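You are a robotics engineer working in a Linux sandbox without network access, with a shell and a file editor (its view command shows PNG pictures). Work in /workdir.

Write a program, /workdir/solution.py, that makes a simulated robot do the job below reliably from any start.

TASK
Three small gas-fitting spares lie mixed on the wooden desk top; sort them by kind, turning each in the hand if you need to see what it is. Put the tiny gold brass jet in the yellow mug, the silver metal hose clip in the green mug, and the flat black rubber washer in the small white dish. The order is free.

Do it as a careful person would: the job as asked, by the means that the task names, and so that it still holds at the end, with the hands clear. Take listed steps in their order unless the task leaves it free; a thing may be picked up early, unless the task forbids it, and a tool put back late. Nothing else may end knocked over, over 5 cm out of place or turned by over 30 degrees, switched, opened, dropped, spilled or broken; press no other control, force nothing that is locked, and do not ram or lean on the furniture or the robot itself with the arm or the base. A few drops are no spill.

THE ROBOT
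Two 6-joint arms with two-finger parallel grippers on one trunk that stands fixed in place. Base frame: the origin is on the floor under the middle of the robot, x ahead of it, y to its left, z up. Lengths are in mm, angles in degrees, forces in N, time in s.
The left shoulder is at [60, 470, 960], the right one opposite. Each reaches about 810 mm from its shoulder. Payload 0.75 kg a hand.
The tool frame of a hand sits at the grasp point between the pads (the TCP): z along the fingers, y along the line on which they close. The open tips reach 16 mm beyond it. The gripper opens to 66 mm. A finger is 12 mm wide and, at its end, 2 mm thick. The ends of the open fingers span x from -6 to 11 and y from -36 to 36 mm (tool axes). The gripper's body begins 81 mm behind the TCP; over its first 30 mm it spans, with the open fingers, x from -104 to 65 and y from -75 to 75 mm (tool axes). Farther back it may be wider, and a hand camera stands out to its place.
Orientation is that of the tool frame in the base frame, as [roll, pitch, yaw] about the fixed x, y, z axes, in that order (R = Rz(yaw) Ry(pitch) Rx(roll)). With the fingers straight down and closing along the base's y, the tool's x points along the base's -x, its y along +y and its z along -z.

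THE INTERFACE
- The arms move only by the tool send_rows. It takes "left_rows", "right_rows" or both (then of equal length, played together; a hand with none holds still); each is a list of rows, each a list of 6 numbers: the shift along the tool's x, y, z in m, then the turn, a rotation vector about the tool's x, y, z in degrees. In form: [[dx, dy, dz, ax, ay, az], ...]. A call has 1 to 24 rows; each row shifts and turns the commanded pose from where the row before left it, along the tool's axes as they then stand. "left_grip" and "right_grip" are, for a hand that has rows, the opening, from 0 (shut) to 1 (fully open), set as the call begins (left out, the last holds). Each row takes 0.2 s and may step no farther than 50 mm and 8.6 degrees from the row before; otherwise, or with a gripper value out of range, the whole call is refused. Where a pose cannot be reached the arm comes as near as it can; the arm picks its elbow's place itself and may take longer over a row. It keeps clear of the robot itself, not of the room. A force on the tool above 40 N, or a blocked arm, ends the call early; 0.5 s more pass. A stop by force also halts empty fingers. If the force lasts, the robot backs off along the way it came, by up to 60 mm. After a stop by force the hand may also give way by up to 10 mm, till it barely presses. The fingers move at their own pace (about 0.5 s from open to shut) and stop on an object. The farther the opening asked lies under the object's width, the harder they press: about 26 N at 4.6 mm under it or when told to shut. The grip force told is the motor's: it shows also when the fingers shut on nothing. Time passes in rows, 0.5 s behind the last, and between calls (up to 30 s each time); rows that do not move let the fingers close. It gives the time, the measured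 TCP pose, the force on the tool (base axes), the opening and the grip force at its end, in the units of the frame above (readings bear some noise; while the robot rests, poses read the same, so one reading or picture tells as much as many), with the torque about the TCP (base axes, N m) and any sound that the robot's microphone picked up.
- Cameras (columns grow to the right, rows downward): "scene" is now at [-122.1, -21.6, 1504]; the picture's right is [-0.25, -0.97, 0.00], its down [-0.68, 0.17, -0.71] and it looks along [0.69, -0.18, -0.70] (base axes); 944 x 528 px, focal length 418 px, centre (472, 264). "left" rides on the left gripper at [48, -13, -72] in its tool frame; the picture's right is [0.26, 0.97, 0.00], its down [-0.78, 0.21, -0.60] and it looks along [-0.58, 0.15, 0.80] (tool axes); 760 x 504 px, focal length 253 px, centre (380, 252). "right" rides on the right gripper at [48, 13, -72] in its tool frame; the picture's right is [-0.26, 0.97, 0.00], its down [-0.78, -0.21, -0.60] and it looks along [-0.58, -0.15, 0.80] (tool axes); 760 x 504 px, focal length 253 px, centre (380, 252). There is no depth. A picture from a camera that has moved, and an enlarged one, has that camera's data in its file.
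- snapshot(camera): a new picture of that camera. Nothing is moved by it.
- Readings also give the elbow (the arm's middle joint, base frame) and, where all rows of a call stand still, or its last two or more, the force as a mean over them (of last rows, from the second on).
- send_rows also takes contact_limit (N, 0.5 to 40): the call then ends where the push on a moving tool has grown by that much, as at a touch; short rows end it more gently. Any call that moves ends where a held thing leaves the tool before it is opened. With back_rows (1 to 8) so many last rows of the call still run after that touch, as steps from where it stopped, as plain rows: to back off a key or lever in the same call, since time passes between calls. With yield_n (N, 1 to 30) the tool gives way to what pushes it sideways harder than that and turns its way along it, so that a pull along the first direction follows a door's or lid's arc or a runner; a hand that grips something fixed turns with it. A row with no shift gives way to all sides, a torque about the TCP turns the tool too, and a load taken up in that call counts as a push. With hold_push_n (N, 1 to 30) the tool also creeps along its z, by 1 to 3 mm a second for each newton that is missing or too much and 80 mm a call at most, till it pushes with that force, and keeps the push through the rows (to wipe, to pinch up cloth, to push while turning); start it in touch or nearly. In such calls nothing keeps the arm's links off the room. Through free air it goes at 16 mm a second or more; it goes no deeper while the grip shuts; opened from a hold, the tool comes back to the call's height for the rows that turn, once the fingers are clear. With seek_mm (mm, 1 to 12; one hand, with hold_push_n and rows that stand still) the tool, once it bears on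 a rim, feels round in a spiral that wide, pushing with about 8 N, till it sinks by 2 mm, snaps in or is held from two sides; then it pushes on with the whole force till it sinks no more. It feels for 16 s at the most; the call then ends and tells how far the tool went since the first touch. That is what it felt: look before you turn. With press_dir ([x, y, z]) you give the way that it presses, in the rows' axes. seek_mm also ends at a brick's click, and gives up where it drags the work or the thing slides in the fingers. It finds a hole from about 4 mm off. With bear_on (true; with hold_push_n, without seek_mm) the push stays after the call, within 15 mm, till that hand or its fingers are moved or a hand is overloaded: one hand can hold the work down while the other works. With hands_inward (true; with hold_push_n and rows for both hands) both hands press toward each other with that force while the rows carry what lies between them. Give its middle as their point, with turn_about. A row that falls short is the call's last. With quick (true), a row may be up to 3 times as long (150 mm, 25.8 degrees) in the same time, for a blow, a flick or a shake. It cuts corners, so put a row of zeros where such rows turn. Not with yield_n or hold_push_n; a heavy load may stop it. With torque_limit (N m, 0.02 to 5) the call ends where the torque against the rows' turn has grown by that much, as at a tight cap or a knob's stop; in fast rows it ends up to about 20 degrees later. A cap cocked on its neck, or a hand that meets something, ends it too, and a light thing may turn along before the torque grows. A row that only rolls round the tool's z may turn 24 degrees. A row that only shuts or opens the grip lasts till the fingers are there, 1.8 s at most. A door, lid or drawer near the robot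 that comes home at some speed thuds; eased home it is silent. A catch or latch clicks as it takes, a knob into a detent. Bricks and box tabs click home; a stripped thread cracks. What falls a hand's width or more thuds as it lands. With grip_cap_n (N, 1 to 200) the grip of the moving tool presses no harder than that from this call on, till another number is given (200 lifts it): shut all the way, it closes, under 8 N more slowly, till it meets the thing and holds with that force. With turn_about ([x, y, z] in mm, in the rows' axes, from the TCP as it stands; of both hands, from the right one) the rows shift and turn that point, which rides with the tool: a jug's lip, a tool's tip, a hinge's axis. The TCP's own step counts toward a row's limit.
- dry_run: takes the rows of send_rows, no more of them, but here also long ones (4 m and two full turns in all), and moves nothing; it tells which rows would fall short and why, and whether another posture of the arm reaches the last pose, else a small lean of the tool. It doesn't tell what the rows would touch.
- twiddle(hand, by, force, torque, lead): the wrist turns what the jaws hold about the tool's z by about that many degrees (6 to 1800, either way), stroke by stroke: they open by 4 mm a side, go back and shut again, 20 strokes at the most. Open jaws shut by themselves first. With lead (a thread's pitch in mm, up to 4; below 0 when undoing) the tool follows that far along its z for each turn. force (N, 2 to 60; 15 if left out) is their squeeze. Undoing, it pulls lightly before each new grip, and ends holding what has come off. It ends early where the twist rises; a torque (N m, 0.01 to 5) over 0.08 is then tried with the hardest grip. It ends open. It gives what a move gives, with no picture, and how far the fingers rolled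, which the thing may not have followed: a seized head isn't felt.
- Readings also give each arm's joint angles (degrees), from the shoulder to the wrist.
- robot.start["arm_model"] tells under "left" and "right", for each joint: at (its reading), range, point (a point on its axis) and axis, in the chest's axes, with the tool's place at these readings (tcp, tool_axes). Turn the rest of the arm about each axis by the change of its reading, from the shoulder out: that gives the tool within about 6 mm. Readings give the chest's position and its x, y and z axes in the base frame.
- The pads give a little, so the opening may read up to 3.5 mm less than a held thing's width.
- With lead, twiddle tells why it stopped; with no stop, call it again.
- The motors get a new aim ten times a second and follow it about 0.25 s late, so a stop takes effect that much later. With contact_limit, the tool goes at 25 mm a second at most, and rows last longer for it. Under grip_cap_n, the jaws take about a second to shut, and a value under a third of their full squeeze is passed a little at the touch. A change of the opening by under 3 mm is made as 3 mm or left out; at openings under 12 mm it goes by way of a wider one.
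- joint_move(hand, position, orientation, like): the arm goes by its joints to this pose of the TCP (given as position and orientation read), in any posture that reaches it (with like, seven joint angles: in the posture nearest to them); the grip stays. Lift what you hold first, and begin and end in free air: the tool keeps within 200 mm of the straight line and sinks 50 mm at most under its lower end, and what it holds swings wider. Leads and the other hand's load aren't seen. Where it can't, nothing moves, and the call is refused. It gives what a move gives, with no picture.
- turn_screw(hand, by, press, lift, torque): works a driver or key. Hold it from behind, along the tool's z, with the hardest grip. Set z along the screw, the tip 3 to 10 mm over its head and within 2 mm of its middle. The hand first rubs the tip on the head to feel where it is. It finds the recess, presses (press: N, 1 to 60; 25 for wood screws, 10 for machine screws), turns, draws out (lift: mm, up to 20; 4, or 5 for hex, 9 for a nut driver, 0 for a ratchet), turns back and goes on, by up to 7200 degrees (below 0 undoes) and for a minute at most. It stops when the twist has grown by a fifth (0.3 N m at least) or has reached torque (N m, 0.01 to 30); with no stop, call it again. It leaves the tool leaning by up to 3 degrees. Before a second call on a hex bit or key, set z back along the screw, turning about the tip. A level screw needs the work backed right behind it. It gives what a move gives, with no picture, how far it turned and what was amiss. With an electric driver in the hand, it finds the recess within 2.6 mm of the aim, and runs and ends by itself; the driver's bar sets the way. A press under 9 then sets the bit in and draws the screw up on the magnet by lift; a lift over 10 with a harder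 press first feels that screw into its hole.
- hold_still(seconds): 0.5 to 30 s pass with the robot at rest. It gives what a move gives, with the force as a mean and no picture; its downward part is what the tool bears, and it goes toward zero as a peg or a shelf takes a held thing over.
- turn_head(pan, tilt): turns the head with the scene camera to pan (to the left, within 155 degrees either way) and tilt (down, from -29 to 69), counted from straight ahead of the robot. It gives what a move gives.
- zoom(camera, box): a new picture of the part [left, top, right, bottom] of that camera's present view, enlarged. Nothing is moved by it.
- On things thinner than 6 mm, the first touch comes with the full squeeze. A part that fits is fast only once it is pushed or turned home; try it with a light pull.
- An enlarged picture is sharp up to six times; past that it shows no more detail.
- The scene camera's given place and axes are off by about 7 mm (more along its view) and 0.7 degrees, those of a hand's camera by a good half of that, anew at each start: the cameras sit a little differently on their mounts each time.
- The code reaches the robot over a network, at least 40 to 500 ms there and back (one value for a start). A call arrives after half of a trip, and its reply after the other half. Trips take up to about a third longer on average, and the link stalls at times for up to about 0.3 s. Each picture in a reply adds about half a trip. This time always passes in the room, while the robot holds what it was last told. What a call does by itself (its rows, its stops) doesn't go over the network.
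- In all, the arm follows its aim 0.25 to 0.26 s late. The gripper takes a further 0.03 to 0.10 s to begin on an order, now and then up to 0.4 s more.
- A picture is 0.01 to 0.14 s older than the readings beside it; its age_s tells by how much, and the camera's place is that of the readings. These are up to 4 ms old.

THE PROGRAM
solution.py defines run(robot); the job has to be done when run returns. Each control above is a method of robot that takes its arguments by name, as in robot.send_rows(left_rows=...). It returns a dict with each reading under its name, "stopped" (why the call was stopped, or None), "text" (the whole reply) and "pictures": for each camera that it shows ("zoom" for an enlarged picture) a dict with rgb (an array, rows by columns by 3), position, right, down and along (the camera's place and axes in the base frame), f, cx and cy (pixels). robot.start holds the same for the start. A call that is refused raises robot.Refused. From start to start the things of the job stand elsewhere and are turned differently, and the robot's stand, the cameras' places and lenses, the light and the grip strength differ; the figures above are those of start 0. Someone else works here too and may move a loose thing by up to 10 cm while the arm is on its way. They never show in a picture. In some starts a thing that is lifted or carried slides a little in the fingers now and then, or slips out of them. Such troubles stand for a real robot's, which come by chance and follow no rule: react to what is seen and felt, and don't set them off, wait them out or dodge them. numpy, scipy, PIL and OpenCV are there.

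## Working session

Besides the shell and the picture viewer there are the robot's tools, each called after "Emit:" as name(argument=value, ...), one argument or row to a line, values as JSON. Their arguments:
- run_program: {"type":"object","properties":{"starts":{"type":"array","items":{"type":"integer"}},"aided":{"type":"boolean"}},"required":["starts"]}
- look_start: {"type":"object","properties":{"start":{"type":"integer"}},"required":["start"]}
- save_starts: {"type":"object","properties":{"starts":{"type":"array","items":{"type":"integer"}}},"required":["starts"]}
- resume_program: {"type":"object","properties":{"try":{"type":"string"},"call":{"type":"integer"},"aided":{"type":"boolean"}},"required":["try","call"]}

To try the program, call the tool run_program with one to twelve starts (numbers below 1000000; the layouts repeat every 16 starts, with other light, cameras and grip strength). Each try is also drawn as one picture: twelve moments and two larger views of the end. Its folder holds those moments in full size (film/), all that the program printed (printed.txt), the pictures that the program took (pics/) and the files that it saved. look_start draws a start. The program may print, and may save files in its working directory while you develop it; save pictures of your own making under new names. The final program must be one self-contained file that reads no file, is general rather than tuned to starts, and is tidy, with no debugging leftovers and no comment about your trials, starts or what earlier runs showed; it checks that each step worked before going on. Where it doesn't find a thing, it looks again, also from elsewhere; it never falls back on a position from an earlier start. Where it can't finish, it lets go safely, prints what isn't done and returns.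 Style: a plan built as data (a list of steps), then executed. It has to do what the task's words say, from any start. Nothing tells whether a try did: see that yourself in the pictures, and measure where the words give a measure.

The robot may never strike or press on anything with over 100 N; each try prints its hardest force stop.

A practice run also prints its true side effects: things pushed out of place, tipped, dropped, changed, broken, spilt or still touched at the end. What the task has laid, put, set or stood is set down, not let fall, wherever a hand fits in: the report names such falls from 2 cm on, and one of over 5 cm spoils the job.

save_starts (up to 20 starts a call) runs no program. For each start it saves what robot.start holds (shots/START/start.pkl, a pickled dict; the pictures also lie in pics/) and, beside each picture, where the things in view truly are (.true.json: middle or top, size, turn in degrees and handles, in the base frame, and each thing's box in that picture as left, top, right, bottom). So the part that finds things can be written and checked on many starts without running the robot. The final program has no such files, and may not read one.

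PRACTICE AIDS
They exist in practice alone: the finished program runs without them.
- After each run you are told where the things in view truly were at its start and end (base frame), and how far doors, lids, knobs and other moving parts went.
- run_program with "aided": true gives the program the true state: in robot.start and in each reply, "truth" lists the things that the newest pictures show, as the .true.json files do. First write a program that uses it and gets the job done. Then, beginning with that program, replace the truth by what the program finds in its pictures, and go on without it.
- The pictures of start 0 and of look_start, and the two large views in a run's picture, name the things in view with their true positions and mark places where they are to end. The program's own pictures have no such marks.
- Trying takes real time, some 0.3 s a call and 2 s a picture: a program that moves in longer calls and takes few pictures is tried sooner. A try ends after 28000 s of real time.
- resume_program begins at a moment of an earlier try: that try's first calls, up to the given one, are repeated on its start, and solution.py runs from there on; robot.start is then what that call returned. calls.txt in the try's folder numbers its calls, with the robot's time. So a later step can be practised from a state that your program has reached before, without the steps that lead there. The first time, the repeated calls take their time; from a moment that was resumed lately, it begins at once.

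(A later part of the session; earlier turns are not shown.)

```bash
cd /workdir; ls; wc -l src/*; cat src/f_job.py
```

```text
build.sh
dev
pics
runs
shots
solution.py
src
src_v1
start0
  100 src/a_head.py
  288 src/b_vision.py
   57 src/c_hand.py
  261 src/d_arm.py
  175 src/e_desk.py
  349 src/f_job.py
 1230 total
# ---------------------------------------------------------------- choosing how to take and to let go

# The hand comes in along its fingers down to the knee's height, then straight down.
Grasp = namedtuple('Grasp', 'arm azimuth lean knee')
# gaps: the least and the greatest gap between fingers that hold the spare.
Handling = namedtuple('Handling', 'opening gaps squeeze pace')
HANDLING = {WASHER: Handling(37.0, (EMPTY_GAP, 24.0), 8.0, 32.0),
            JET: Handling(30.0, (4.0, 17.0), FULL_SQUEEZE, 24.0),
            CLIP: Handling(39.0, (4.0, 28.0), FULL_SQUEEZE, 24.0)}
# above, depths: of the fingertips from the rim. lean: the least at which the hand camera shows the vessel well.
Release = namedtuple('Release', 'above depths clearance lean')
RELEASES = {DISH: Release(8, DISH.height - DISH_FLOOR - np.arange(2, 15, 3), 5, 10),
            **dict.fromkeys(MUGS, Release(14, np.arange(40, -21, -4), 6, 20))}


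def retreat(grasp, height):
    return UP * height - np.tan(np.radians(grasp.lean)) * max(height - grasp.knee, 0) * heading(grasp.azimuth)


def grasp_pose(spare, place, grasp, height):
    """The pose that holds the spare in the middle of the pads' lowest part, or one on the way down to it."""
    short = 5 * max(0.0, 1 - grasp.lean / (40 if spare == WASHER else 65))
    return Pose(place - short * heading(grasp.azimuth) + retreat(grasp, height), posture(grasp.azimuth, grasp.lean))


def lean_into(arm, vessel, place):
    return arm.least_lean(place + UP * (vessel.height + 10))


def serves(arm, arms, vessel, place):
    """Can this arm get into the vessel, or at least as well as the other one?"""
    return lean_into(arm, vessel, place) <= max(40 if vessel == DISH else 52,
                                                min(lean_into(other, vessel, place) for other in arms))


def choose_grasp(desk, arms, spare, failed):
    """The roomiest easy way to take the spare, with a free view of it and unlike those that have failed."""
    place, vessel, room = desk.places[spare], HOMES[spare], desk.room(spare, for_hand=True)
    hand, options = hand_points(HANDLING[spare].opening), []
    for arm in arms:
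        onward = 0.2 * lean_into(arm, vessel, desk.places[vessel])
        if not serves(arm, arms, vessel, desk.places[vessel]):
            onward += 16
        for swivel, lean, knee in product(range(-90, 91, 15), range(0, 44, 3), (60, 10)):
            grasp = Grasp(arm, arm.azimuth(place) + swivel, lean, knee)
            poses = [grasp_pose(spare, place, grasp, height) for height in (0, 18, 38, 62, 90, SAFE_HEIGHT)]
            if all(arm.reaches(pose) for pose in poses):
                clearance = desk.clearance(np.array([placed(hand, pose) for pose in poses]), room)
                sight = desk.clearance(np.linspace(place, [placed(arm.lens.place, pose) for pose in poses[1:]], 12)[2:])
                repeats = sum(old.arm is arm and abs(old.azimuth - grasp.azimuth) < 10 for old in failed)
                strain = 0.4 * abs(lean - 8) + max(lean - 26, 0) + 0.08 * abs(swivel) + 0.05 * (60 - knee)
                cramp = 2.5 * max(16 - clearance, 0) + 2.5 * max(2 - clearance, 0) + 3 * max(10 - sight, 0)
                if clearance > -GREATEST_NUDGE:
                    options.append((strain + cramp + onward + 10 * repeats, grasp))
    if not options:
        raise Setback('the hand does not get to it')
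    return min(options, key=lambda option: option[0])[1]


def choose_release(desk, arm, vessel):
    """Poses over the vessel's mouth and as deep inside it as the opening fingers fit."""
    place, release = desk.places[vessel], RELEASES[vessel]
    hand, options = np.vstack([hand_points(arm.gap + 7), arm.load]), []
    for swivel, more_lean, ahead in product((-20, 0, 20), range(0, 21, 5), range(-21, 16, 3)):
        azimuth = arm.azimuth(place) + swivel
        lean = arm.least_lean(place + UP * (vessel.height + 10), azimuth, release.lean) + more_lean
        turn, mouth = posture(azimuth, lean), place + UP * vessel.height + ahead * heading(azimuth)
        inward = turn[:, 2] / -turn[2, 2] if vessel in MUGS else -UP
        for depth in release.depths:
            poses = [Pose(mouth + inward * way, turn) for way in np.linspace(min(-release.above, depth), depth, 4)]
            clearance = desk.clearance(np.array([placed(hand, pose) for pose in poses]), inside=vessel)
            if clearance > release.clearance:
                break
        astray = apart(placed(arm.load, poses[-1]).mean(0), place)
        cost = (5 * max(release.clearance + 1 - clearance, 0) - depth + 0.4 * astray + 3 * max(astray - 14, 0)
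                + 0.05 * abs(swivel) + 0.1 * lean + 100 * (not all(map(arm.reaches, poses))))
        options.append((cost, poses[0], poses[-1]))
    return min(options, key=lambda option: option[0])[1:]


# ---------------------------------------------------------------- the job

class Sorter:
    def __init__(self, robot):
        self.robot = robot
        self.arms = [Arm(robot, side) for side in ('left', 'right')]
        self.head = self.desk = self.grasp = self.held = self.entry = self.deepest = None
        self.sorted, self.over_mouth, self.doubts, self.tries = set(), set(), [], []
        self.leeway = 1.0    # grows with each failed try at the same place

    def head_view(self, low=WORK_AREA[0], high=WORK_AREA[1], height=70):
        if self.head is None:
            sight = np.r_[WORK_AREA.mean(0), DESK_HEIGHT] - self.robot.start['pictures']['scene']['position']
            self.robot.turn_head(pan=float(np.degrees(np.arctan2(sight[1], sight[0]))),
                                 tilt=float(np.degrees(np.arcsin(-unit(sight)[2]))))
            self.head = View(self.robot.snapshot(camera='scene')['pictures']['scene'])
        corners = block([low[0], high[0]], [low[1], high[1]], [DESK_HEIGHT, DESK_HEIGHT + height])
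        return zoom_on(self.robot, 'scene', self.head.pixels(corners), self.head.hidden.shape[::-1])

    def desk_view(self):
        """A new head picture, lined up with the map."""
        view = self.head_view()
        view.place = view.place + self.desk.offset
        return view

    def watch_desk(self, spare=None):
        """Someone else may move things while the hand is on its way."""
        view = self.desk_view()
        if self.desk.changed_area(view) > 500 * self.leeway or (spare and self.desk.shows_elsewhere(view, spare)):
            raise Setback('something on the desk was moved')

    def way_up(self):
        """Poses from where the working hand is, back along the way it came down, to just over the dish's height."""
        tip, turn = self.grasp.arm.pose
        height = tip[2] - self.desk.level
        foot = tip - retreat(self.grasp, height)
        return [Pose(foot + retreat(self.grasp, max(stage, height)), turn) for stage in (10, 40)]

    def withdraw(self):
        if self.grasp and self.grasp.arm.pose.tip[2] < self.desk.level + 30:
            self.grasp.arm.follow(self.way_up(), 12)
        for arm in self.arms:
            arm.rise_to(DESK_HEIGHT + SAFE_HEIGHT + 15)
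            arm.park()

    def survey(self, wanted):
        """Map the desk. What is wanted and not seen at once is sought in closer pictures."""
        view = self.head_view()
        self.desk = Desk(view, DESK_HEIGHT)
        self.desk.add(view, HOMES, self.doubts, caution=0.1)
        for low in grid(WORK_AREA[0], WORK_AREA[1] - 100, 210, 0).reshape(-1, 3):
            if any(thing not in self.desk.places for thing in wanted):
                self.desk.add(self.head_view(low - 15, low + 235, 15), wanted, self.doubts)
        self.sorted -= set(self.desk.places)

    def hover(self, spot):
        """Point the nearer hand at this spot from high up, with the other one out of its way."""
        near, far = sorted(self.arms, key=lambda arm: apart(arm.shoulder, spot))
        turns = [posture(near.azimuth(spot), lean) for lean in range(10, 60, 3)]
        poses = [Pose(spot + turn[:, 2] / turn[2, 2] * (SAFE_HEIGHT + 25), turn) for turn in turns]
        far.park()
        near.move(next(filter(near.reaches, poses), poses[-1]), opening=Arm.OPENING)
        return near

    def sweep(self, wanted):
        """Seek with the hand cameras, which see behind the vessels too."""
        for spot in block([620, 470], [170, 30, -110, -250], [DESK_HEIGHT]):
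            if any(thing not in self.desk.places for thing in wanted):
                self.desk.add(self.hover(spot).look(), wanted, self.doubts, caution=0.1, margin=20)

    def fell_home(self, spare):
        """Has a spare that is gone from the desk slipped into its own vessel? Only the dish can be seen into."""
        if HOMES[spare] != DISH or DISH not in self.desk.places:
            return spare in self.over_mouth
        place = self.desk.places[DISH]
        view = self.hover(place).look(cylinder(place, DISH.radius + 30, DISH.height))
        place = find_near(view, DISH, place, 35)
        return place is not None and find_near(view, spare, place + UP * DISH_FLOOR, 24) is not None

    def locate(self, spare):
        wanted = [HOMES[spare], spare]
        self.survey(wanted)
        if spare not in self.desk.places and self.fell_home(spare):
            self.sorted.add(spare)
            return
        self.sweep(wanted)
        self.withdraw()
        for thing in wanted:
            if thing not in self.desk.places:
                raise Setback(f'the {thing.name} is not to be seen')
        place = self.desk.places[spare]
        self.doubts.append((spare, place))
        failed = [grasp for spot, grasp in self.tries if apart(spot, place) < 8]
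        self.grasp = choose_grasp(self.desk, self.arms, spare, failed)
        self.tries.append((place, self.grasp))
        self.leeway = min(1 + len(failed) / 2, 2)

    def aim(self, spare, place, height):
        grasp = self.grasp
        while grasp.lean < 46 and not grasp.arm.reaches(grasp_pose(spare, place, grasp, height)):
            grasp = grasp._replace(lean=grasp.lean + 1)
        return grasp_pose(spare, place, grasp, height)

    def sight_spare(self, spare, place, span):
        view = self.grasp.arm.look(cylinder(place, max(span, 10) + 1.5 * spare.radius, spare.height))
        place = find_near(view, spare, place, span)
        if place is None:
            raise Setback('the hand camera does not show it')
        return place

    def approach(self, spare):
        """Come down on the spare by stages, correcting the aim and the hand's slant from a picture at each."""
        arm, surveyed = self.grasp.arm, self.desk.places[spare]
        arm.move(self.aim(spare, surveyed, SAFE_HEIGHT + 5), opening=HANDLING[spare].opening)
        place, middle = self.sight_spare(spare, surveyed, 45 * self.leeway), UP * spare.height / 2
        self.watch_desk(spare)
        for height in (SAFE_HEIGHT - 12, 62, 38, 18):
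            arm.settle(self.aim(spare, place, height), 5, 15)
            place = self.sight_spare(spare, place, 7 + 0.12 * height)
            place = arm.triangulate(place + middle, DESK_HEIGHT + middle[2]) - middle
            self.watch_desk()
        self.doubts.pop()
        self.desk.shift(place - surveyed)

    def land(self, spare):
        """Stand the fingertips on the desk on either side of the spare."""
        arm, place = self.grasp.arm, self.desk.places[spare].copy()
        slack = 1.8 if spare == WASHER else 2.5
        for height in (10, 5, 5, 5, 5):
            above = self.aim(spare, place, height)
            arm.settle(above, 1.5, 8)
            place[2] = arm.touch_down(above, place[2], press=3)
            if self.desk.clearance(np.linspace(place, placed(arm.lens.place, arm.pose), 12)[2:]) > 8:
                place = self.sight_spare(spare, place, 9)
            error = (self.aim(spare, place, 0).tip - arm.pose.tip) @ rotation([0, 0, self.grasp.azimuth])
            if abs(error[0]) < slack and abs(error[1]) < 3.5:
                self.desk.shift(place - self.desk.places[spare])
                return
            arm.glide([Pose(arm.pose.tip + 6 * UP, above.turn)], 5)
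        raise Setback('the fingers could not be set round it')

    def grip(self, spare):
        self.watch_desk()
        arm = self.grasp.arm
        middle = (self.desk.places[spare] - arm.pose.tip) @ arm.pose.turn * [1, 0, 1]
        arm.open_to(0)
        least, most = HANDLING[spare].gaps
        if not least < arm.gap < most:
            if arm.gap > EMPTY_GAP:
                arm.open_to(HANDLING[spare].opening)
            raise Setback('the fingers did not close on it')
        if HANDLING[spare].squeeze < FULL_SQUEEZE:
            arm.open_to(0, HANDLING[spare].squeeze)
        self.held = spare
        self.over_mouth.discard(spare)
        arm.load = TIP + middle + cylinder(np.zeros(3), spare.radius + 1, spare.height) @ arm.pose.turn

    def travel(self, spare, end):
        arm, path = self.grasp.arm, self.way_up()
        try:
            arm.follow(path + self.desk.route(arm, spare, path[-1], end), HANDLING[spare].pace)
        finally:
            self.over_mouth.discard(spare)
            if apart(arm.pose.tip, self.desk.places[HOMES[spare]]) < HOMES[spare].radius + 10:
                self.over_mouth.add(spare)

    def set_aside(self, spare, arms):
        """Hold the spare over a free spot that these arms reach."""
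        arm = self.grasp.arm
        spot = self.desk.free_spot(arms, arm.pose.tip, self.desk.room(spare))
        self.travel(spare, arm.pose_at(spot + 14 * UP, self.grasp.lean))

    def set_down(self, spare, arms):
        arm = self.grasp.arm
        self.set_aside(spare, arms)
        arm.touch_down(arm.pose, self.desk.level)
        arm.open_to(HANDLING[spare].opening)

    def sight_vessel(self, vessel):
        """Measure the vessel from the hand; gives how far its rim lies from where it was thought to, or None."""
        expected, view = self.desk.places[vessel], self.grasp.arm.look()
        place = find(view, vessel, expected - 115, expected + 115, expected[2], caution=-0.25)
        fit = None if place is None else measure(view, vessel, place)
        if fit is None or fit.match < vessel.sure:
            return None
        return fit.place + (fit.axis - UP) * vessel.height - expected

    def carry(self, spare):
        """Bring the spare over its vessel, or to the other arm if only that one reaches the vessel."""
        arm, vessel, desk = self.grasp.arm, HOMES[spare], self.desk
        for height in (6, 6, 25, 45):
            desk.update(self.desk_view())
            if not serves(arm, self.arms, vessel, desk.places[vessel]):
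                self.set_down(spare, self.arms)
                raise Setback('it was put down for the other hand')
            self.entry, self.deepest = choose_release(desk, arm, vessel)
            self.travel(spare, Pose(self.entry.tip + height * UP, self.entry.turn))
            error = self.sight_vessel(vessel)
            if error is None:
                self.set_aside(spare, [arm])
            elif np.linalg.norm(error) > 25:
                desk.add_place(vessel, desk.places[vessel] + error * [1, 1, 0], desk.handles.get(vessel))
            else:
                desk.shift(error)
                self.entry, self.deepest = (Pose(pose.tip + error, pose.turn) for pose in (self.entry, self.deepest))
                return
        raise Setback(f'the {vessel.name} is not where it was')

    def put(self, _):
        """Lower the spare into its vessel and let go."""
        arm = self.grasp.arm
        arm.settle(self.entry, 3)
        arm.move(Pose(self.deepest.tip + 7 * unit(self.entry.tip - self.deepest.tip), self.deepest.turn), 8)
        arm.glide([self.deepest], 4)
        arm.open_to(arm.gap + 9)
        arm.move(self.entry, 10)

    def confirm(self, spare):
        """The washer has to show in the dish; what went into a mug has to be gone from the fingers."""
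        arm, vessel = self.grasp.arm, HOMES[spare]
        if vessel == DISH:
            self.sight_spare(spare, self.desk.places[vessel] + UP * DISH_FLOOR, 30)
        else:
            arm.open_to(0)
            if arm.gap > 1.5:
                arm.open_to(HANDLING[spare].opening)
                raise Setback('it stuck to the fingers')
        self.sorted.add(spare)

    def free_hands(self, _):
        """Put down whatever is still held after a setback."""
        for arm in self.arms:
            if arm.load is not None:
                self.set_down(self.held, [arm])
        self.withdraw()

    def inspect(self, _):
        """With the hands clear, no spare that counts as sorted may show on the desk."""
        self.free_hands(None)
        self.survey([])


Step = namedtuple('Step', 'action spare')
ACTIONS = (Sorter.free_hands, Sorter.locate, Sorter.approach, Sorter.land, Sorter.grip,
           Sorter.carry, Sorter.put, Sorter.confirm)
PLAN = [Step(action, spare) for spare in HOMES for action in ACTIONS] + [Step(Sorter.inspect, None)]


def execute(sorter, plan):
    """One pass through the plan; tells whether all went well. A setback puts off the rest of that spare's steps."""
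    waiting = set()
    for action, spare in plan:
        if spare in sorter.sorted or spare in waiting:
            continue
        try:
            action(sorter, spare)
        except (Setback, sorter.robot.Refused) as trouble:
            print(f'{spare.name if spare else "last look"}: {trouble}')
            waiting.add(spare)
    return not waiting and len(sorter.sorted) == len(HOMES)


def run(robot):
    sorter = Sorter(robot)
    for _ in range(ATTEMPTS):
        if execute(sorter, PLAN):
            break
    for spare, vessel in HOMES.items():
        print(f'{"Done" if spare in sorter.sorted else "NOT DONE"}: {spare.name} into the {vessel.name}')
```

```bash
cd /workdir; cat src/e_desk.py
```

```text
# ---------------------------------------------------------------- the desk as the head camera shows it

def find(view, thing, low, high, level, allowed=None, caution=0.0):
    """The thing's place on the desk between two corners, or None. Caution asks for a better match."""
    step = 5.0 if thing in VESSELS else thing.edge
    places = grid(low, high, step, level).reshape(-1, 3)
    sighting = search(view, thing, places[allowed(places)] if allowed else places, step)
    if sighting.match < thing.sure + caution:
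        return None
    lookalike = find_near(view, WASHER, sighting.place, 9) if thing == CLIP else None
    if lookalike is not None:
        view.hide(cylinder(lookalike, WASHER.radius, WASHER.height), 1.5)
        return find(view, thing, low, high, level, allowed, caution)
    return sighting.place


def find_near(view, thing, place, span):
    return find(view, thing, place - span, place + span, place[2])


def outside(sideways, above):
    """Distance from an upright body, given the distances from its side and its top."""
    return np.hypot(np.maximum(sideways, 0), np.maximum(above, 0)) + np.minimum(np.maximum(sideways, above), 0)


class Desk:
    """Where the things stand and where the wood is bare."""

    CELL = 3.0

    def __init__(self, view, level):
        self.level, self.places, self.handles, self.offset = level, {}, {}, np.zeros(3)
        self.cells = grid(*WORK_AREA, self.CELL, level)
        self.bare, self.painted, self.light = self.surface(view)
        self.behind = np.zeros_like(self.bare)
        self.add(view, [DISH], caution=0.15)
        self.add(view, MUGS)
        self.mask(view, 1.5)
        behind = view.sample(view.hidden.astype(np.float32), view.pixels(self.cells)) > 0
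        self.behind = cv2.dilate(behind.astype(np.uint8), np.ones((3, 3), np.uint8)) > 0

    def shift(self, error):
        """Move the whole map, so that it agrees with what the arm at work has found."""
        self.cells, self.level, self.offset = self.cells + error, self.level + error[2], self.offset + error
        self.places = {thing: place + error for thing, place in self.places.items()}

    def update(self, view):
        """Take over the places of vessels that a new head picture shows elsewhere."""
        now = Desk(view, self.level)
        for vessel, place in now.places.items():
            if vessel not in self.places or apart(place, self.places[vessel]) > 8:
                self.add_place(vessel, place, now.handles.get(vessel))

    def surface(self, view):
        light, warm, gold = view.colours(1.5)
        maps = (woodiness(warm, gold), sum(mug_colour(mug, warm, gold) for mug in MUGS), light[..., 0].copy())
        wood, paint, red = (view.sample(image, view.pixels(self.cells)) for image in maps)
        return wood > 0.5, paint > 0.9, red

    def mask(self, view, margin):
        """Hide the vessels and their handles."""
        for vessel in set(VESSELS) & set(self.places):
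            rings = [cylinder(self.places[vessel] + UP * height, radius, 0) for height, radius in PROFILES[vessel]]
            view.hide(np.vstack(rings), margin)
        for mug, way in self.handles.items():
            view.hide(self.places[mug] + np.vstack([way * HANDLE[:, 1:] + UP * HANDLE[:, :1], UP * 50]), margin + 7)

    def add(self, view, things, doubts=(), caution=0.0, margin=1.5):
        """Look in a picture for those of these things whose place is not yet known."""
        for thing in [thing for thing in MATCHERS if thing in things and thing not in self.places]:
            if thing in HOMES:
                self.mask(view, margin)
            place = find(view, thing, *WORK_AREA, self.level, partial(self.possible, thing, doubts), caution)
            if place is not None:
                self.add_place(thing, place, handle_direction(view, thing, place) if thing in MUGS else None)

    def possible(self, thing, doubts, places):
        """Where might the thing be? A spare has wood round it, and is not where it was thrice sought in vain."""
        failed = np.reshape([place for spare, place in doubts if spare == thing], (-1, 3))
        taken = [place for place in failed if (apart(failed, place) < 10).sum() > 2] + list(self.places.values())
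        wood = self.value_at(cv2.blur(cv2.erode(np.float32(self.bare | self.behind), None), (15, 15)), places)
        return np.all([(wood > 0.25) | (thing in VESSELS)] + [apart(places, place) > 12 for place in taken], 0)

    def value_at(self, chart, points):
        index = np.clip(np.rint((points - self.cells[0, 0])[..., :2] / self.CELL), 0, np.array(chart.shape) - 1)
        return chart[index[..., 0].astype(int), index[..., 1].astype(int)]

    def add_place(self, thing, place, handle):
        self.places[thing] = place
        if handle is not None:
            self.handles[thing] = handle

    def changed_area(self, view):
        """How much wood has been laid bare or covered by a mug. What the arm covers in the picture tells nothing."""
        bare, painted, light = self.surface(view)
        kernel = np.ones((5, 5), np.uint8)
        was_bare, was_covered = (cv2.erode(mask.astype(np.uint8), kernel) > 0 for mask in (self.bare, ~self.bare))
        lit = light > np.median(self.light[self.bare]) - 0.6
        return ((was_covered & bare & lit) | (was_bare & painted)).sum() * self.CELL ** 2

    def shows_elsewhere(self, view, spare):
        self.mask(view, 1.5)
        place = find_near(view, spare, self.places[spare], 50)
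        return place is not None and apart(place, self.places[spare]) > 8

    def room(self, spare, for_hand=False):
        """Gives, for any points, how far bare wood extends round them once this spare is taken away.

        For the hand, the desk's edge is no limit, and the vessels are left to clearance, which knows their shape.
        """
        bare = self.bare | (self.behind & for_hand)
        if spare in self.places:
            bare[apart(self.cells, self.places[spare]) < 20] = True
        for thing in set(self.places) - {spare} - set(VESSELS if for_hand else ()):
            bare[apart(self.cells, self.places[thing]) < max(thing.radius, 12)] = False
        bare = cv2.medianBlur(bare.astype(np.uint8), 3)
        if for_hand:
            bare[np.cumsum(bare, 0) < 3] = 1
        room = cv2.distanceTransform(bare, cv2.DIST_L2, 5) - cv2.distanceTransform(1 - bare, cv2.DIST_L2, 5)
        return partial(self.value_at, room * self.CELL)

    def clearance(self, points, room=None, inside=None):
        """Least distance of these points from the vessels and, with room, from whatever else lies about."""
        height = points[..., 2] - self.level
        gaps = [outside(room(points), height - CLUTTER_HEIGHT)] if room else []
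        for vessel in VESSELS:
            if vessel in self.places:
                sideways = apart(points, self.places[vessel]) - vessel.radius
                if vessel == inside:
                    sideways = np.maximum(sideways, -RIM_WIDTH - sideways)
                else:
                    sideways += vessel.radius - np.interp(height, *PROFILES[vessel].T)
                gaps.append(outside(sideways, height - vessel.height))
        for mug, way in self.handles.items():
            gaps += [outside(apart(points, self.places[mug] + way * out) - 9, height - 86) for out in (52, 67)]
        return float(np.min(gaps)) if gaps else np.inf

    def track(self, start, goal, room):
        """Points of a way with one bend, such that whatever slips on it lands on bare wood."""
        bends = self.cells[::6, ::6].reshape(-1, 3)
        share = np.linspace(0, 1, 13)[1:, None, None]
        tracks = np.vstack([start + share * (bends - start), bends + share * (goal - bends)])
        steps = apart(tracks, np.vstack([0 * tracks[:1] + start, tracks[:-1]]))
        cost = steps * (1 + np.maximum(35 - room(tracks), 0) * (apart(tracks, goal) > 80) / 10)
        return tracks[:, np.argmin(cost.sum(0))]

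    def route(self, arm, spare, start, end):
        """Poses between two, each as low as the things in the way allow."""
        hand = np.vstack([hand_points(arm.gap), arm.load])
        points = self.track(start.tip, end.tip, self.room(spare))
        shares = np.cumsum(apart(points, np.vstack([start.tip, points[:-1]])) + 1e-3)
        swivel = (azimuth_of(end) - azimuth_of(start) + 180) % 360 - 180
        margin = np.minimum(18, self.clearance(placed(hand, start)) + 0.2 * shares - 1)
        path = []
        for point, share, least in zip(points, shares / shares[-1], margin):
            lean = lean_of(start) + share * (lean_of(end) - lean_of(start))
            for height in np.arange(CARRY_HEIGHT, SAFE_HEIGHT + 20, 6):
                pose = arm.pose_at(np.r_[point[:2], self.level + height], lean, azimuth_of(start) + share * swivel)
                if self.clearance(placed(hand, pose) + 8 * UP) > least:
                    break
            path.append(pose)
        path = [start] + path[:-1] + [end]
        heights = [max(pose.tip[2] for pose in path[max(index - 1, 0):index + 2]) for index in range(len(path))]
        return [arm.lifted(pose, height) for pose, height in zip(path, heights)] + [end]

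    def free_spot(self, arms, near, room):
        """A roomy place that all these arms reach."""
        spots = self.cells[::3, ::3].reshape(-1, 3)
        stretch = np.max([apart(spots, arm.shoulder) for arm in arms], 0)
        vessels = [place for thing, place in self.places.items() if thing in VESSELS]
        crowding = sum(np.maximum(130 - apart(spots, place), 0) for place in vessels)
        cost = np.maximum(stretch, 600) + 0.15 * apart(spots, near) + 4 * np.maximum(60 - room(spots), 0) + crowding
        return spots[np.argmin(cost)]
```

```bash
cd /workdir; cat src/a_head.py src/c_hand.py src/d_arm.py
```

```text
"""Sort three gas-fitting spares: washer to the dish, jet to the yellow mug, clip to the green mug.

The head camera maps the desk. The hand cameras then measure each thing relative to the fingertips,
because the arm's own readings are too coarse for parts this small. Lengths are in mm, angles in degrees.
"""
from collections import namedtuple
from functools import partial
from itertools import product

import cv2
import numpy as np
from scipy.optimize import least_squares
from scipy.spatial.transform import Rotation, Slerp

# radius, height: outer size. edge: half the width over which its outline is compared.
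# sure: the least match at which it counts as seen.
Thing = namedtuple('Thing', 'name radius height edge sure')
WASHER = Thing('rubber washer', 10.8, 3.0, 1.5, 0.6)
JET = Thing('brass jet', 7.0, 13.0, 2.0, 0.45)
CLIP = Thing('hose clip', 9.5, 8.0, 1.5, 0.47)
DISH = Thing('white dish', 46.2, 35.5, 2.0, 0.55)
YELLOW_MUG = Thing('yellow mug', 39.2, 95.0, 2.0, 0.42)
GREEN_MUG = Thing('green mug', 39.2, 95.0, 2.0, 0.42)
MUGS = (YELLOW_MUG, GREEN_MUG)
VESSELS = (DISH,) + MUGS
HOMES = {WASHER: DISH, JET: YELLOW_MUG, CLIP: GREEN_MUG}

DESK_HEIGHT = 800.0
WORK_AREA = np.array([[330.0, -380.0], [740.0, 290.0]])
DISH_FLOOR = 5.5
RIM_WIDTH = 4.0
CLUTTER_HEIGHT = 32.0
CARRY_HEIGHT = 48.0    # fingertips at this height over the desk pass over the dish
SAFE_HEIGHT = 122.0    # fingertips at this height over the desk pass over the mugs
GREATEST_NUDGE = 14.0  # how far the hand may shift a vessel to get at a spare
ATTEMPTS = 9
# Heights and distances from the vessel's axis.
MUG_PROFILE = np.array([[2.5, 35.0], [12.0, 37.5], [95.0, 39.2]])
PROFILES = {DISH: np.array([[0.0, 28.0], [15.0, 38.0], [35.5, 46.2]]), YELLOW_MUG: MUG_PROFILE, GREEN_MUG: MUG_PROFILE}
HANDLE = np.array([[82, 50], [82, 57], [79, 63], [74, 68], [62, 72], [48, 72], [32, 66], [21, 59], [14, 50]], float)
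UP = np.array([0.0, 0.0, 1.0])


class Setback(Exception):
    """A step did not work; the desk has to be looked at anew."""


class Stop(Setback):
    """The robot ended a move early."""


# ---------------------------------------------------------------- geometry

def unit(vectors):
    return vectors / (np.linalg.norm(vectors, axis=-1, keepdims=True) + 1e-9)


def apart(a, b):
    """Horizontal distance between places."""
    return np.linalg.norm(np.asarray(a)[..., :2] - np.asarray(b)[..., :2], axis=-1)


def heading(azimuth):
    angle = np.radians(azimuth)
    return np.stack([np.cos(angle), np.sin(angle), np.zeros_like(angle)], -1)


def rotation(vector):
    return cv2.Rodrigues(np.radians(np.asarray(vector, float)))[0]


def rotation_vector(matrix):
    return Rotation.from_matrix(matrix).as_rotvec(degrees=True)


def grid(low, high, step, z):
    x, y = np.meshgrid(np.arange(low[0], high[0], step), np.arange(low[1], high[1], step), indexing='ij')
    return np.dstack([x, y, np.full_like(x, z)])


def ramp(values, low, high):
    return np.clip((values - low) / (high - low), 0, 1)


def maximise(score, start, spread, rounds=10, count=240):
    """Cross-entropy search. score rates a whole array of trials at once."""
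    random = np.random.default_rng(0)
    mean = best = np.array(start, float)
    root = np.diag(spread)
    for _ in range(rounds):
        trials = mean + random.standard_normal((count, len(mean))) @ root
        trials[0] = best
        values = score(trials)
        elite = trials[np.argsort(-values)[:count // 8]]
        steps = elite - mean
        root = np.linalg.cholesky(steps.T @ steps / len(steps) + 1e-8 * np.eye(len(mean))).T
        best, mean = elite[0], elite.mean(0)
    return best, float(values.max())


# ---------------------------------------------------------------- the hand's shape (tool frame)

TIP = np.array([7.0, 0.0, 16.0])    # between the fingers' lower corners; the hand is steered by this point
WRIST = np.array([0.0, 0.0, -200.0])
EMPTY_GAP = 0.6
FULL_SQUEEZE = 200.0
FINGER = np.array([[0.0, 20.0, 45.0, 70.0],         # distance from the end
                   [7.0, 11.7, 18.5, 31.0],         # x on the camera's side
                   [-2.6, -9.2, -22.0, -36.0],      # x on the other side
                   [0.0, 1.6, 3.0, 3.0],            # y of the inner face, beyond half the gap
                   [1.9, 9.2, 19.5, 30.0]])         # y of the outer face


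def finger(gap, sign, lengths):
    """Corners of a finger's cross-sections at these distances from its end: inner pair first, then outer."""
    front, back, inner, outer = (np.interp(lengths, FINGER[0], line) for line in FINGER[1:])
    x = np.stack([front, back, front, back], -1)
    y = gap / 2 + np.stack([inner, inner, outer, outer], -1)
    return np.stack([x, sign * y, TIP[2] - np.asarray(lengths)[:, None] + 0 * x], -1)


def block(xs, ys, zs):
    return np.stack(np.meshgrid(xs, ys, zs), -1).reshape(-1, 3).astype(float)


def hand_points(gap):
    """Points on the fingers, their rail, the camera and the mount behind."""
    fingers = [finger(gap, sign, np.arange(0, 86, 6)).reshape(-1, 3) for sign in (-1, 1)]
    return np.vstack(fingers + [block([-33, 0, 30], np.linspace(-75, 75, 11), [-74, -104]),
                                block([39, 67], [-27, 0, 27], [-64, -92]),
                                block([-125, -92, -60], [-25, 0, 25], [-99, -144])])


def camera_error(view, tcp, turn, gap):
    """How far the hand camera sits from where it is said to, by the outline of the dark fingertips."""
    red = view.colours(0.15 * view.scale(tcp))[0][..., 0].copy()
    share = np.linspace(0.1, 0.9, 8)[:, None]
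    lines = []
    for sign in (-1, 1):
        sections = finger(gap, sign, np.linspace(0, 16, 8))
        end = sections[0, 0] + share * (sections[0, 1] - sections[0, 0])
        lines += [(tcp + line @ turn.T)[::sign] for line in (sections[::-1, 2], end, sections[:, 1])]
    ray = unit(tcp - view.place)
    error, match = np.zeros(3), 0.0
    for edge, spread in ((3.0, 3.0), (1.2, 1.2), (0.4, 0.5)):
        def shifts(trials):
            return error + trials[:, :3] + trials[:, 3:] * ray

        def score(trials):
            pairs = [view.across(red, line - shifts(trials)[:, None], (-edge, edge)) for line in lines]
            return seen_mean(np.hstack([np.tanh((outer - inner) / 0.6) for inner, outer in pairs]), 1.0)

        best, match = maximise(score, np.zeros(4), [spread] * 4, rounds=8)
        error = shifts(best[None])[0]
    return turn.T @ error, match


# ---------------------------------------------------------------- moving

Pose = namedtuple('Pose', 'tip turn')


def posture(azimuth, lean):
    """Fingers down, leaning out toward the azimuth, closing along a level line; the camera is on the near side."""
    return rotation([0, 0, azimuth]) @ rotation([0, -lean, 0]) @ np.diag([-1.0, 1.0, -1.0])


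def lean_of(pose):
    return float(np.degrees(np.arccos(min(1.0, -pose.turn[2, 2]))))


def azimuth_of(pose):
    return float(np.degrees(np.arctan2(-pose.turn[0, 1], pose.turn[1, 1])))


def eased(path, pace):
    """Poses along a path, one for each row, easing in and out; pace is the greatest step."""
    tips, turns = np.array([pose.tip for pose in path]), Rotation.from_matrix([pose.turn for pose in path])
    angles = np.degrees((turns[1:] * turns[:-1].inv()).magnitude())
    marks = np.r_[0, np.cumsum(np.maximum(np.linalg.norm(np.diff(tips, axis=0), axis=1), 5 * angles) + 1e-3)]
    ways = marks[-1] * np.sin(np.linspace(0, np.pi / 2, int(1.5 * marks[-1] / pace) + 3)[1:]) ** 2
    points = np.stack([np.interp(ways, marks, line) for line in tips.T], -1)
    return [Pose(*pose) for pose in zip(points, Slerp(marks, turns)(ways).as_matrix())]


def placed(points, pose):
    """Tool-frame points in the base frame."""
    return pose.tip + (points - TIP) @ pose.turn.T


def zoom_on(robot, camera, pixels, size):
    """The most enlarged picture that holds these pixels."""
    size = np.array(size, float)
    low, high = np.clip(pixels.min(0), 0, size), np.clip(pixels.max(0), 0, size)
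    half = size / 2 * np.clip(((high - low) / size).max(), 1 / 6, 1)
    middle = np.clip((low + high) / 2, half, size - half)
    box = [int(round(value)) for value in np.r_[middle - half, middle + half]]
    return View(robot.zoom(camera=camera, box=box)['pictures']['zoom'])


class Arm:
    """Drives one arm joint by joint, so that each joint's friction can be allowed for."""

    JOINTS = [0, 1, 3, 4, 5, 6]
    # How far each joint's command leads it while it turns down (first row) or up; refined with every move.
    LEAD = np.array([[-0.15, -2.5, -0.8, -0.2, -0.5, -0.2], [0.15, -0.2, 0.3, 0.2, 0.3, 0.2]])
    REACH = 574.0    # of the wrist; farther out, the joints' friction reads as a large force
    STRAIGHTEST_ELBOW = 20.0
    OPENING = 66.0

    def __init__(self, robot, side):
        self.robot, self.side = robot, side
        model, chest = robot.start['arm_model'][side], np.array(robot.start['chest position'])
        self.axes, self.zero, self.range = (np.array(model[key])[self.JOINTS] for key in ('axis', 'at', 'range'))
        self.range[2, 0] = self.STRAIGHTEST_ELBOW
        self.pivots = np.array(model['point'])[self.JOINTS] + chest
        self.shoulder = self.pivots[1]
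        turn = np.array(model['tool_axes']).T
        self.home = Pose(model['tcp'] + chest + turn @ TIP, Rotation.from_matrix(turn).as_matrix())
        self.lead = self.LEAD.copy()
        self.load = None
        self.twist, self.sightlines = np.eye(3), []    # the twist turns the hand as it is read into the true one
        self.read(robot.start)
        self.command, self.in_step = self.joints, False
        self.lens = View(robot.start['pictures'][side])
        self.lens.place = TIP + (self.lens.place - self.pose.tip) @ self.pose.turn
        self.lens.axes = self.lens.axes @ self.pose.turn
        self.lens_error, self.lens_match = np.zeros(3), 0.0

    def forward(self, joints):
        """The hand's pose at these joint angles, and how it changes with each of them."""
        turn, shift, axes, pivots = np.eye(3), np.zeros(3), [], []
        for axis, pivot, angle in zip(self.axes, self.pivots, joints - self.zero):
            axes.append(turn @ axis)
            pivots.append(turn @ pivot + shift)
            swing = rotation(axes[-1] * angle)
            turn, shift = swing @ turn, swing @ (shift - pivots[-1]) + pivots[-1]
        tip = turn @ self.home.tip + shift
        slopes = np.hstack([np.radians(np.cross(axes, tip - pivots)), axes]).T
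        return Pose(tip, turn @ self.home.turn), slopes

    def solve(self, pose, joints):
        pose = self.untwisted(pose)
        for _ in range(20):
            reached, slopes = self.forward(joints)
            error = np.r_[pose.tip - reached.tip, rotation_vector(pose.turn @ reached.turn.T)]
            if np.abs(error).max() < 0.01:
                break
            step = np.linalg.solve(slopes.T @ slopes + 1e-4 * np.eye(6), slopes.T @ error)
            joints = np.clip(joints + step / max(1, np.abs(step).max() / 15), *self.range.T)
        return joints

    def read(self, reply):
        turn = Rotation.from_euler('xyz', reply[self.side + '_orientation'], degrees=True).as_matrix()
        self.pose = Pose(reply[self.side + '_position'] + turn @ TIP, self.twist @ turn)
        self.gap = reply[self.side + '_finger_gap']
        self.joints = self.solve(self.pose, np.array(reply[self.side + '_joint angles'])[self.JOINTS])

    def untwisted(self, pose):
        return Pose(pose.tip, self.twist.T @ pose.turn)

    def set_twist(self, twist):
        self.pose, self.twist = Pose(self.pose.tip, twist @ self.untwisted(self.pose).turn), twist

    def triangulate(self, point, level):
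        """Add a sighting of a fixed point. The hand's true turn is the one at which all sightlines meet."""
        eye = self.lens.place + self.lens_error - TIP
        ray = unit((point - self.pose.tip) @ self.pose.turn - eye)
        self.sightlines.append((*self.untwisted(self.pose), ray))

        def misses(guess):
            sights = [(guess[3:] - tip) @ rotation(guess[:3]) @ turn - eye for tip, turn, _ in self.sightlines]
            angles = np.cross(unit(np.array(sights)), [line[2] for line in self.sightlines])
            return np.r_[angles.ravel() / 0.004, guess[:3] / 3, (guess[5] - level) / 4]

        best = least_squares(misses, np.r_[0, 0, 0, point]).x
        self.set_twist(rotation(best[:3]))
        return best[3:]

    def azimuth(self, place):
        return float(np.degrees(np.arctan2(place[1] - self.shoulder[1], place[0] - self.shoulder[0])))

    def reaches(self, pose):
        return np.linalg.norm(placed(WRIST, self.untwisted(pose)) - self.shoulder) < self.REACH

    def least_lean(self, tip, azimuth=None, lean=0.0):
        """The hand has to lean outward to get to far places."""
        azimuth = self.azimuth(tip) if azimuth is None else azimuth
        while lean < 65 and not self.reaches(Pose(tip, posture(azimuth, lean))):
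            lean += 1
        return lean

    def pose_at(self, tip, lean, azimuth=None):
        azimuth = self.azimuth(tip) if azimuth is None else azimuth
        return Pose(tip, posture(azimuth, self.least_lean(tip, azimuth, lean)))

    def rows_to(self, command):
        old, new = self.forward(self.command)[0], self.forward(command)[0]
        shift, turn = (placed(0, new) - placed(0, old)) @ old.turn, rotation_vector(old.turn.T @ new.turn)
        if np.linalg.norm(shift) > 45 or np.linalg.norm(turn) > 8:
            return self.rows_to((self.command + command) / 2) + self.rows_to(command)
        self.command = command
        return [np.r_[shift / 1000, turn].tolist()]

    def send(self, rows, opening=None, squeeze=FULL_SQUEEZE):
        grip = {} if opening is None else {self.side + '_grip': float(np.clip(opening / self.OPENING, 0, 1)),
                                           'grip_cap_n': squeeze}
        for first in range(0, len(rows), 24):
            reply = self.robot.send_rows(**{self.side + '_rows': rows[first:first + 24]}, **grip)
            self.read(reply)
            if reply['stopped']:
                self.command, self.in_step = self.joints, False
            if self.load is not None and self.gap < EMPTY_GAP:
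                self.load = None
                raise Setback('it slipped out of the fingers')
            if reply['stopped']:
                raise Stop('the arm was stopped')

    def follow(self, path, pace, opening=None):
        """Move through free air. A stop there comes from the joints' friction, which a slower try lessens."""
        for pace in (pace, pace / 2, pace / 4):
            try:
                return self.glide(path, pace, opening, learn=True)
            except Stop:
                path = path[int(np.argmin([np.linalg.norm(pose.tip - self.pose.tip) for pose in path])):]
        raise Setback('the arm was stopped')

    def move(self, pose, pace=35.0, opening=None):
        self.follow([pose], pace, opening)

    def glide(self, path, pace, opening=None, learn=False):
        start = self.joints
        goal, aim, way, lead, rows = start, start, np.zeros(6), self.command - start, []
        for pose in eased([self.pose] + path, pace):
            goal = self.solve(pose, goal)
            turning = (np.abs(goal - aim) > 0.05) | (way * (goal - aim) > 0)
            way, aim = np.where(turning, np.sign(goal - aim), way), np.where(turning, goal, aim)
            lead = np.select([way < 0, way > 0], self.lead, lead)
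            rows += self.rows_to(aim + lead)
        self.send(rows + [[0.0] * 6], opening)
        if learn and self.in_step and pace <= 30 and len(path) == 1:
            self.learn(way, self.joints - start)

    def learn(self, way, moved):
        lead = self.command - self.joints
        for row, sign in enumerate((-1, 1)):
            shown = (way == sign) & ((np.abs(moved) > 0.1) | (sign * (lead - self.lead[row]) > 0))
            self.lead[row] += 0.8 * shown * (lead - self.lead[row])
        leeway = 0.8 + 0.4 * (self.LEAD[1] - self.LEAD[0])
        self.lead = np.clip(self.lead, self.LEAD - leeway, self.LEAD + leeway)

    def settle(self, pose, within, pace=12.0):
        for _ in range(4):
            self.move(pose, pace)
            if np.linalg.norm(self.pose.tip - pose.tip) < within:
                return

    def lifted(self, pose, height):
        return self.pose_at(np.r_[pose.tip[:2], height], lean_of(pose), azimuth_of(pose))

    def rise_to(self, height, pace=25.0):
        if self.pose.tip[2] < height:
            self.move(self.lifted(self.pose, height), pace)

    def touch_down(self, pose, surface, press=0.0):
        """Sink from a pose in short steps until the hand stays behind; then aim only press under the surface."""
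        tip = pose.tip
        while tip[2] > surface - 25:
            before, tip = self.pose.tip[2], tip - 3.5 * UP
            self.glide([Pose(tip, pose.turn)], 4.0)
            if self.pose.tip[2] - tip[2] > 5.5 and before - self.pose.tip[2] < 1.2:
                if self.pose.tip[2] > surface + 14:
                    raise Setback('something is in the way')
                self.glide([Pose(np.r_[tip[:2], self.pose.tip[2] - press], pose.turn)], 4.0)
                return self.pose.tip[2]
        raise Setback('no surface was felt')

    def open_to(self, opening, squeeze=FULL_SQUEEZE):
        self.load = None
        self.send([[0.0] * 6] * 2, opening, squeeze)

    def park(self):
        """Out of the head camera's view and clear of the other arm."""
        self.set_twist(np.eye(3))
        self.sightlines = []
        pose = self.pose_at(self.shoulder + [200, -0.28 * self.shoulder[1], 115], 0)
        if np.linalg.norm(self.pose.tip - pose.tip) > 40:
            self.move(pose, 36.0)
        if not self.in_step:
            joints = self.solve(pose, self.joints)
            angles = Rotation.from_matrix(pose.turn).as_euler('xyz', degrees=True)
            self.read(self.robot.joint_move(hand=self.side, position=placed(0, pose).tolist(),
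                                            orientation=angles.tolist(), like=np.insert(joints, 2, 0).tolist()))
            self.command, self.in_step = joints, True

    def look(self, points=None):
        """A picture from the hand with the fingers masked: wide, or enlarged to hold these points and the tips."""
        fingers = [finger(self.gap, sign, [0, 18, 45]) for sign in (-1, 1)]
        if points is None:
            view = View(self.robot.snapshot(camera=self.side)['pictures'][self.side])
        else:
            ends = np.vstack([part[:2].reshape(-1, 3) for part in fingers])
            local = np.vstack([TIP + (points - self.pose.tip) @ self.pose.turn, ends]) - self.lens_error
            view = zoom_on(self.robot, self.side, self.lens.pixels(local), self.lens.hidden.shape[::-1])
        view.place, view.axes = placed(self.lens.place, self.pose), self.lens.axes @ self.pose.turn.T
        if points is not None and self.load is None:
            error, match = camera_error(view, placed(0, self.pose), self.pose.turn, self.gap)
            if match > max(self.lens_match, 0.4):
                self.lens_error, self.lens_match = error, match
        view.place = view.place + self.pose.turn @ self.lens_error
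        for part, sign in zip(fingers, (-1, 1)):
            view.hide(placed(part.reshape(-1, 3), self.pose), 0.4)
            view.hide(placed(block([-25, 23], sign * (self.gap / 2 + np.array([4, 27])), [-29, -54]), self.pose), 0.4)
        if self.load is not None:
            view.hide(placed(self.load, self.pose), 1.0)
        return view
```

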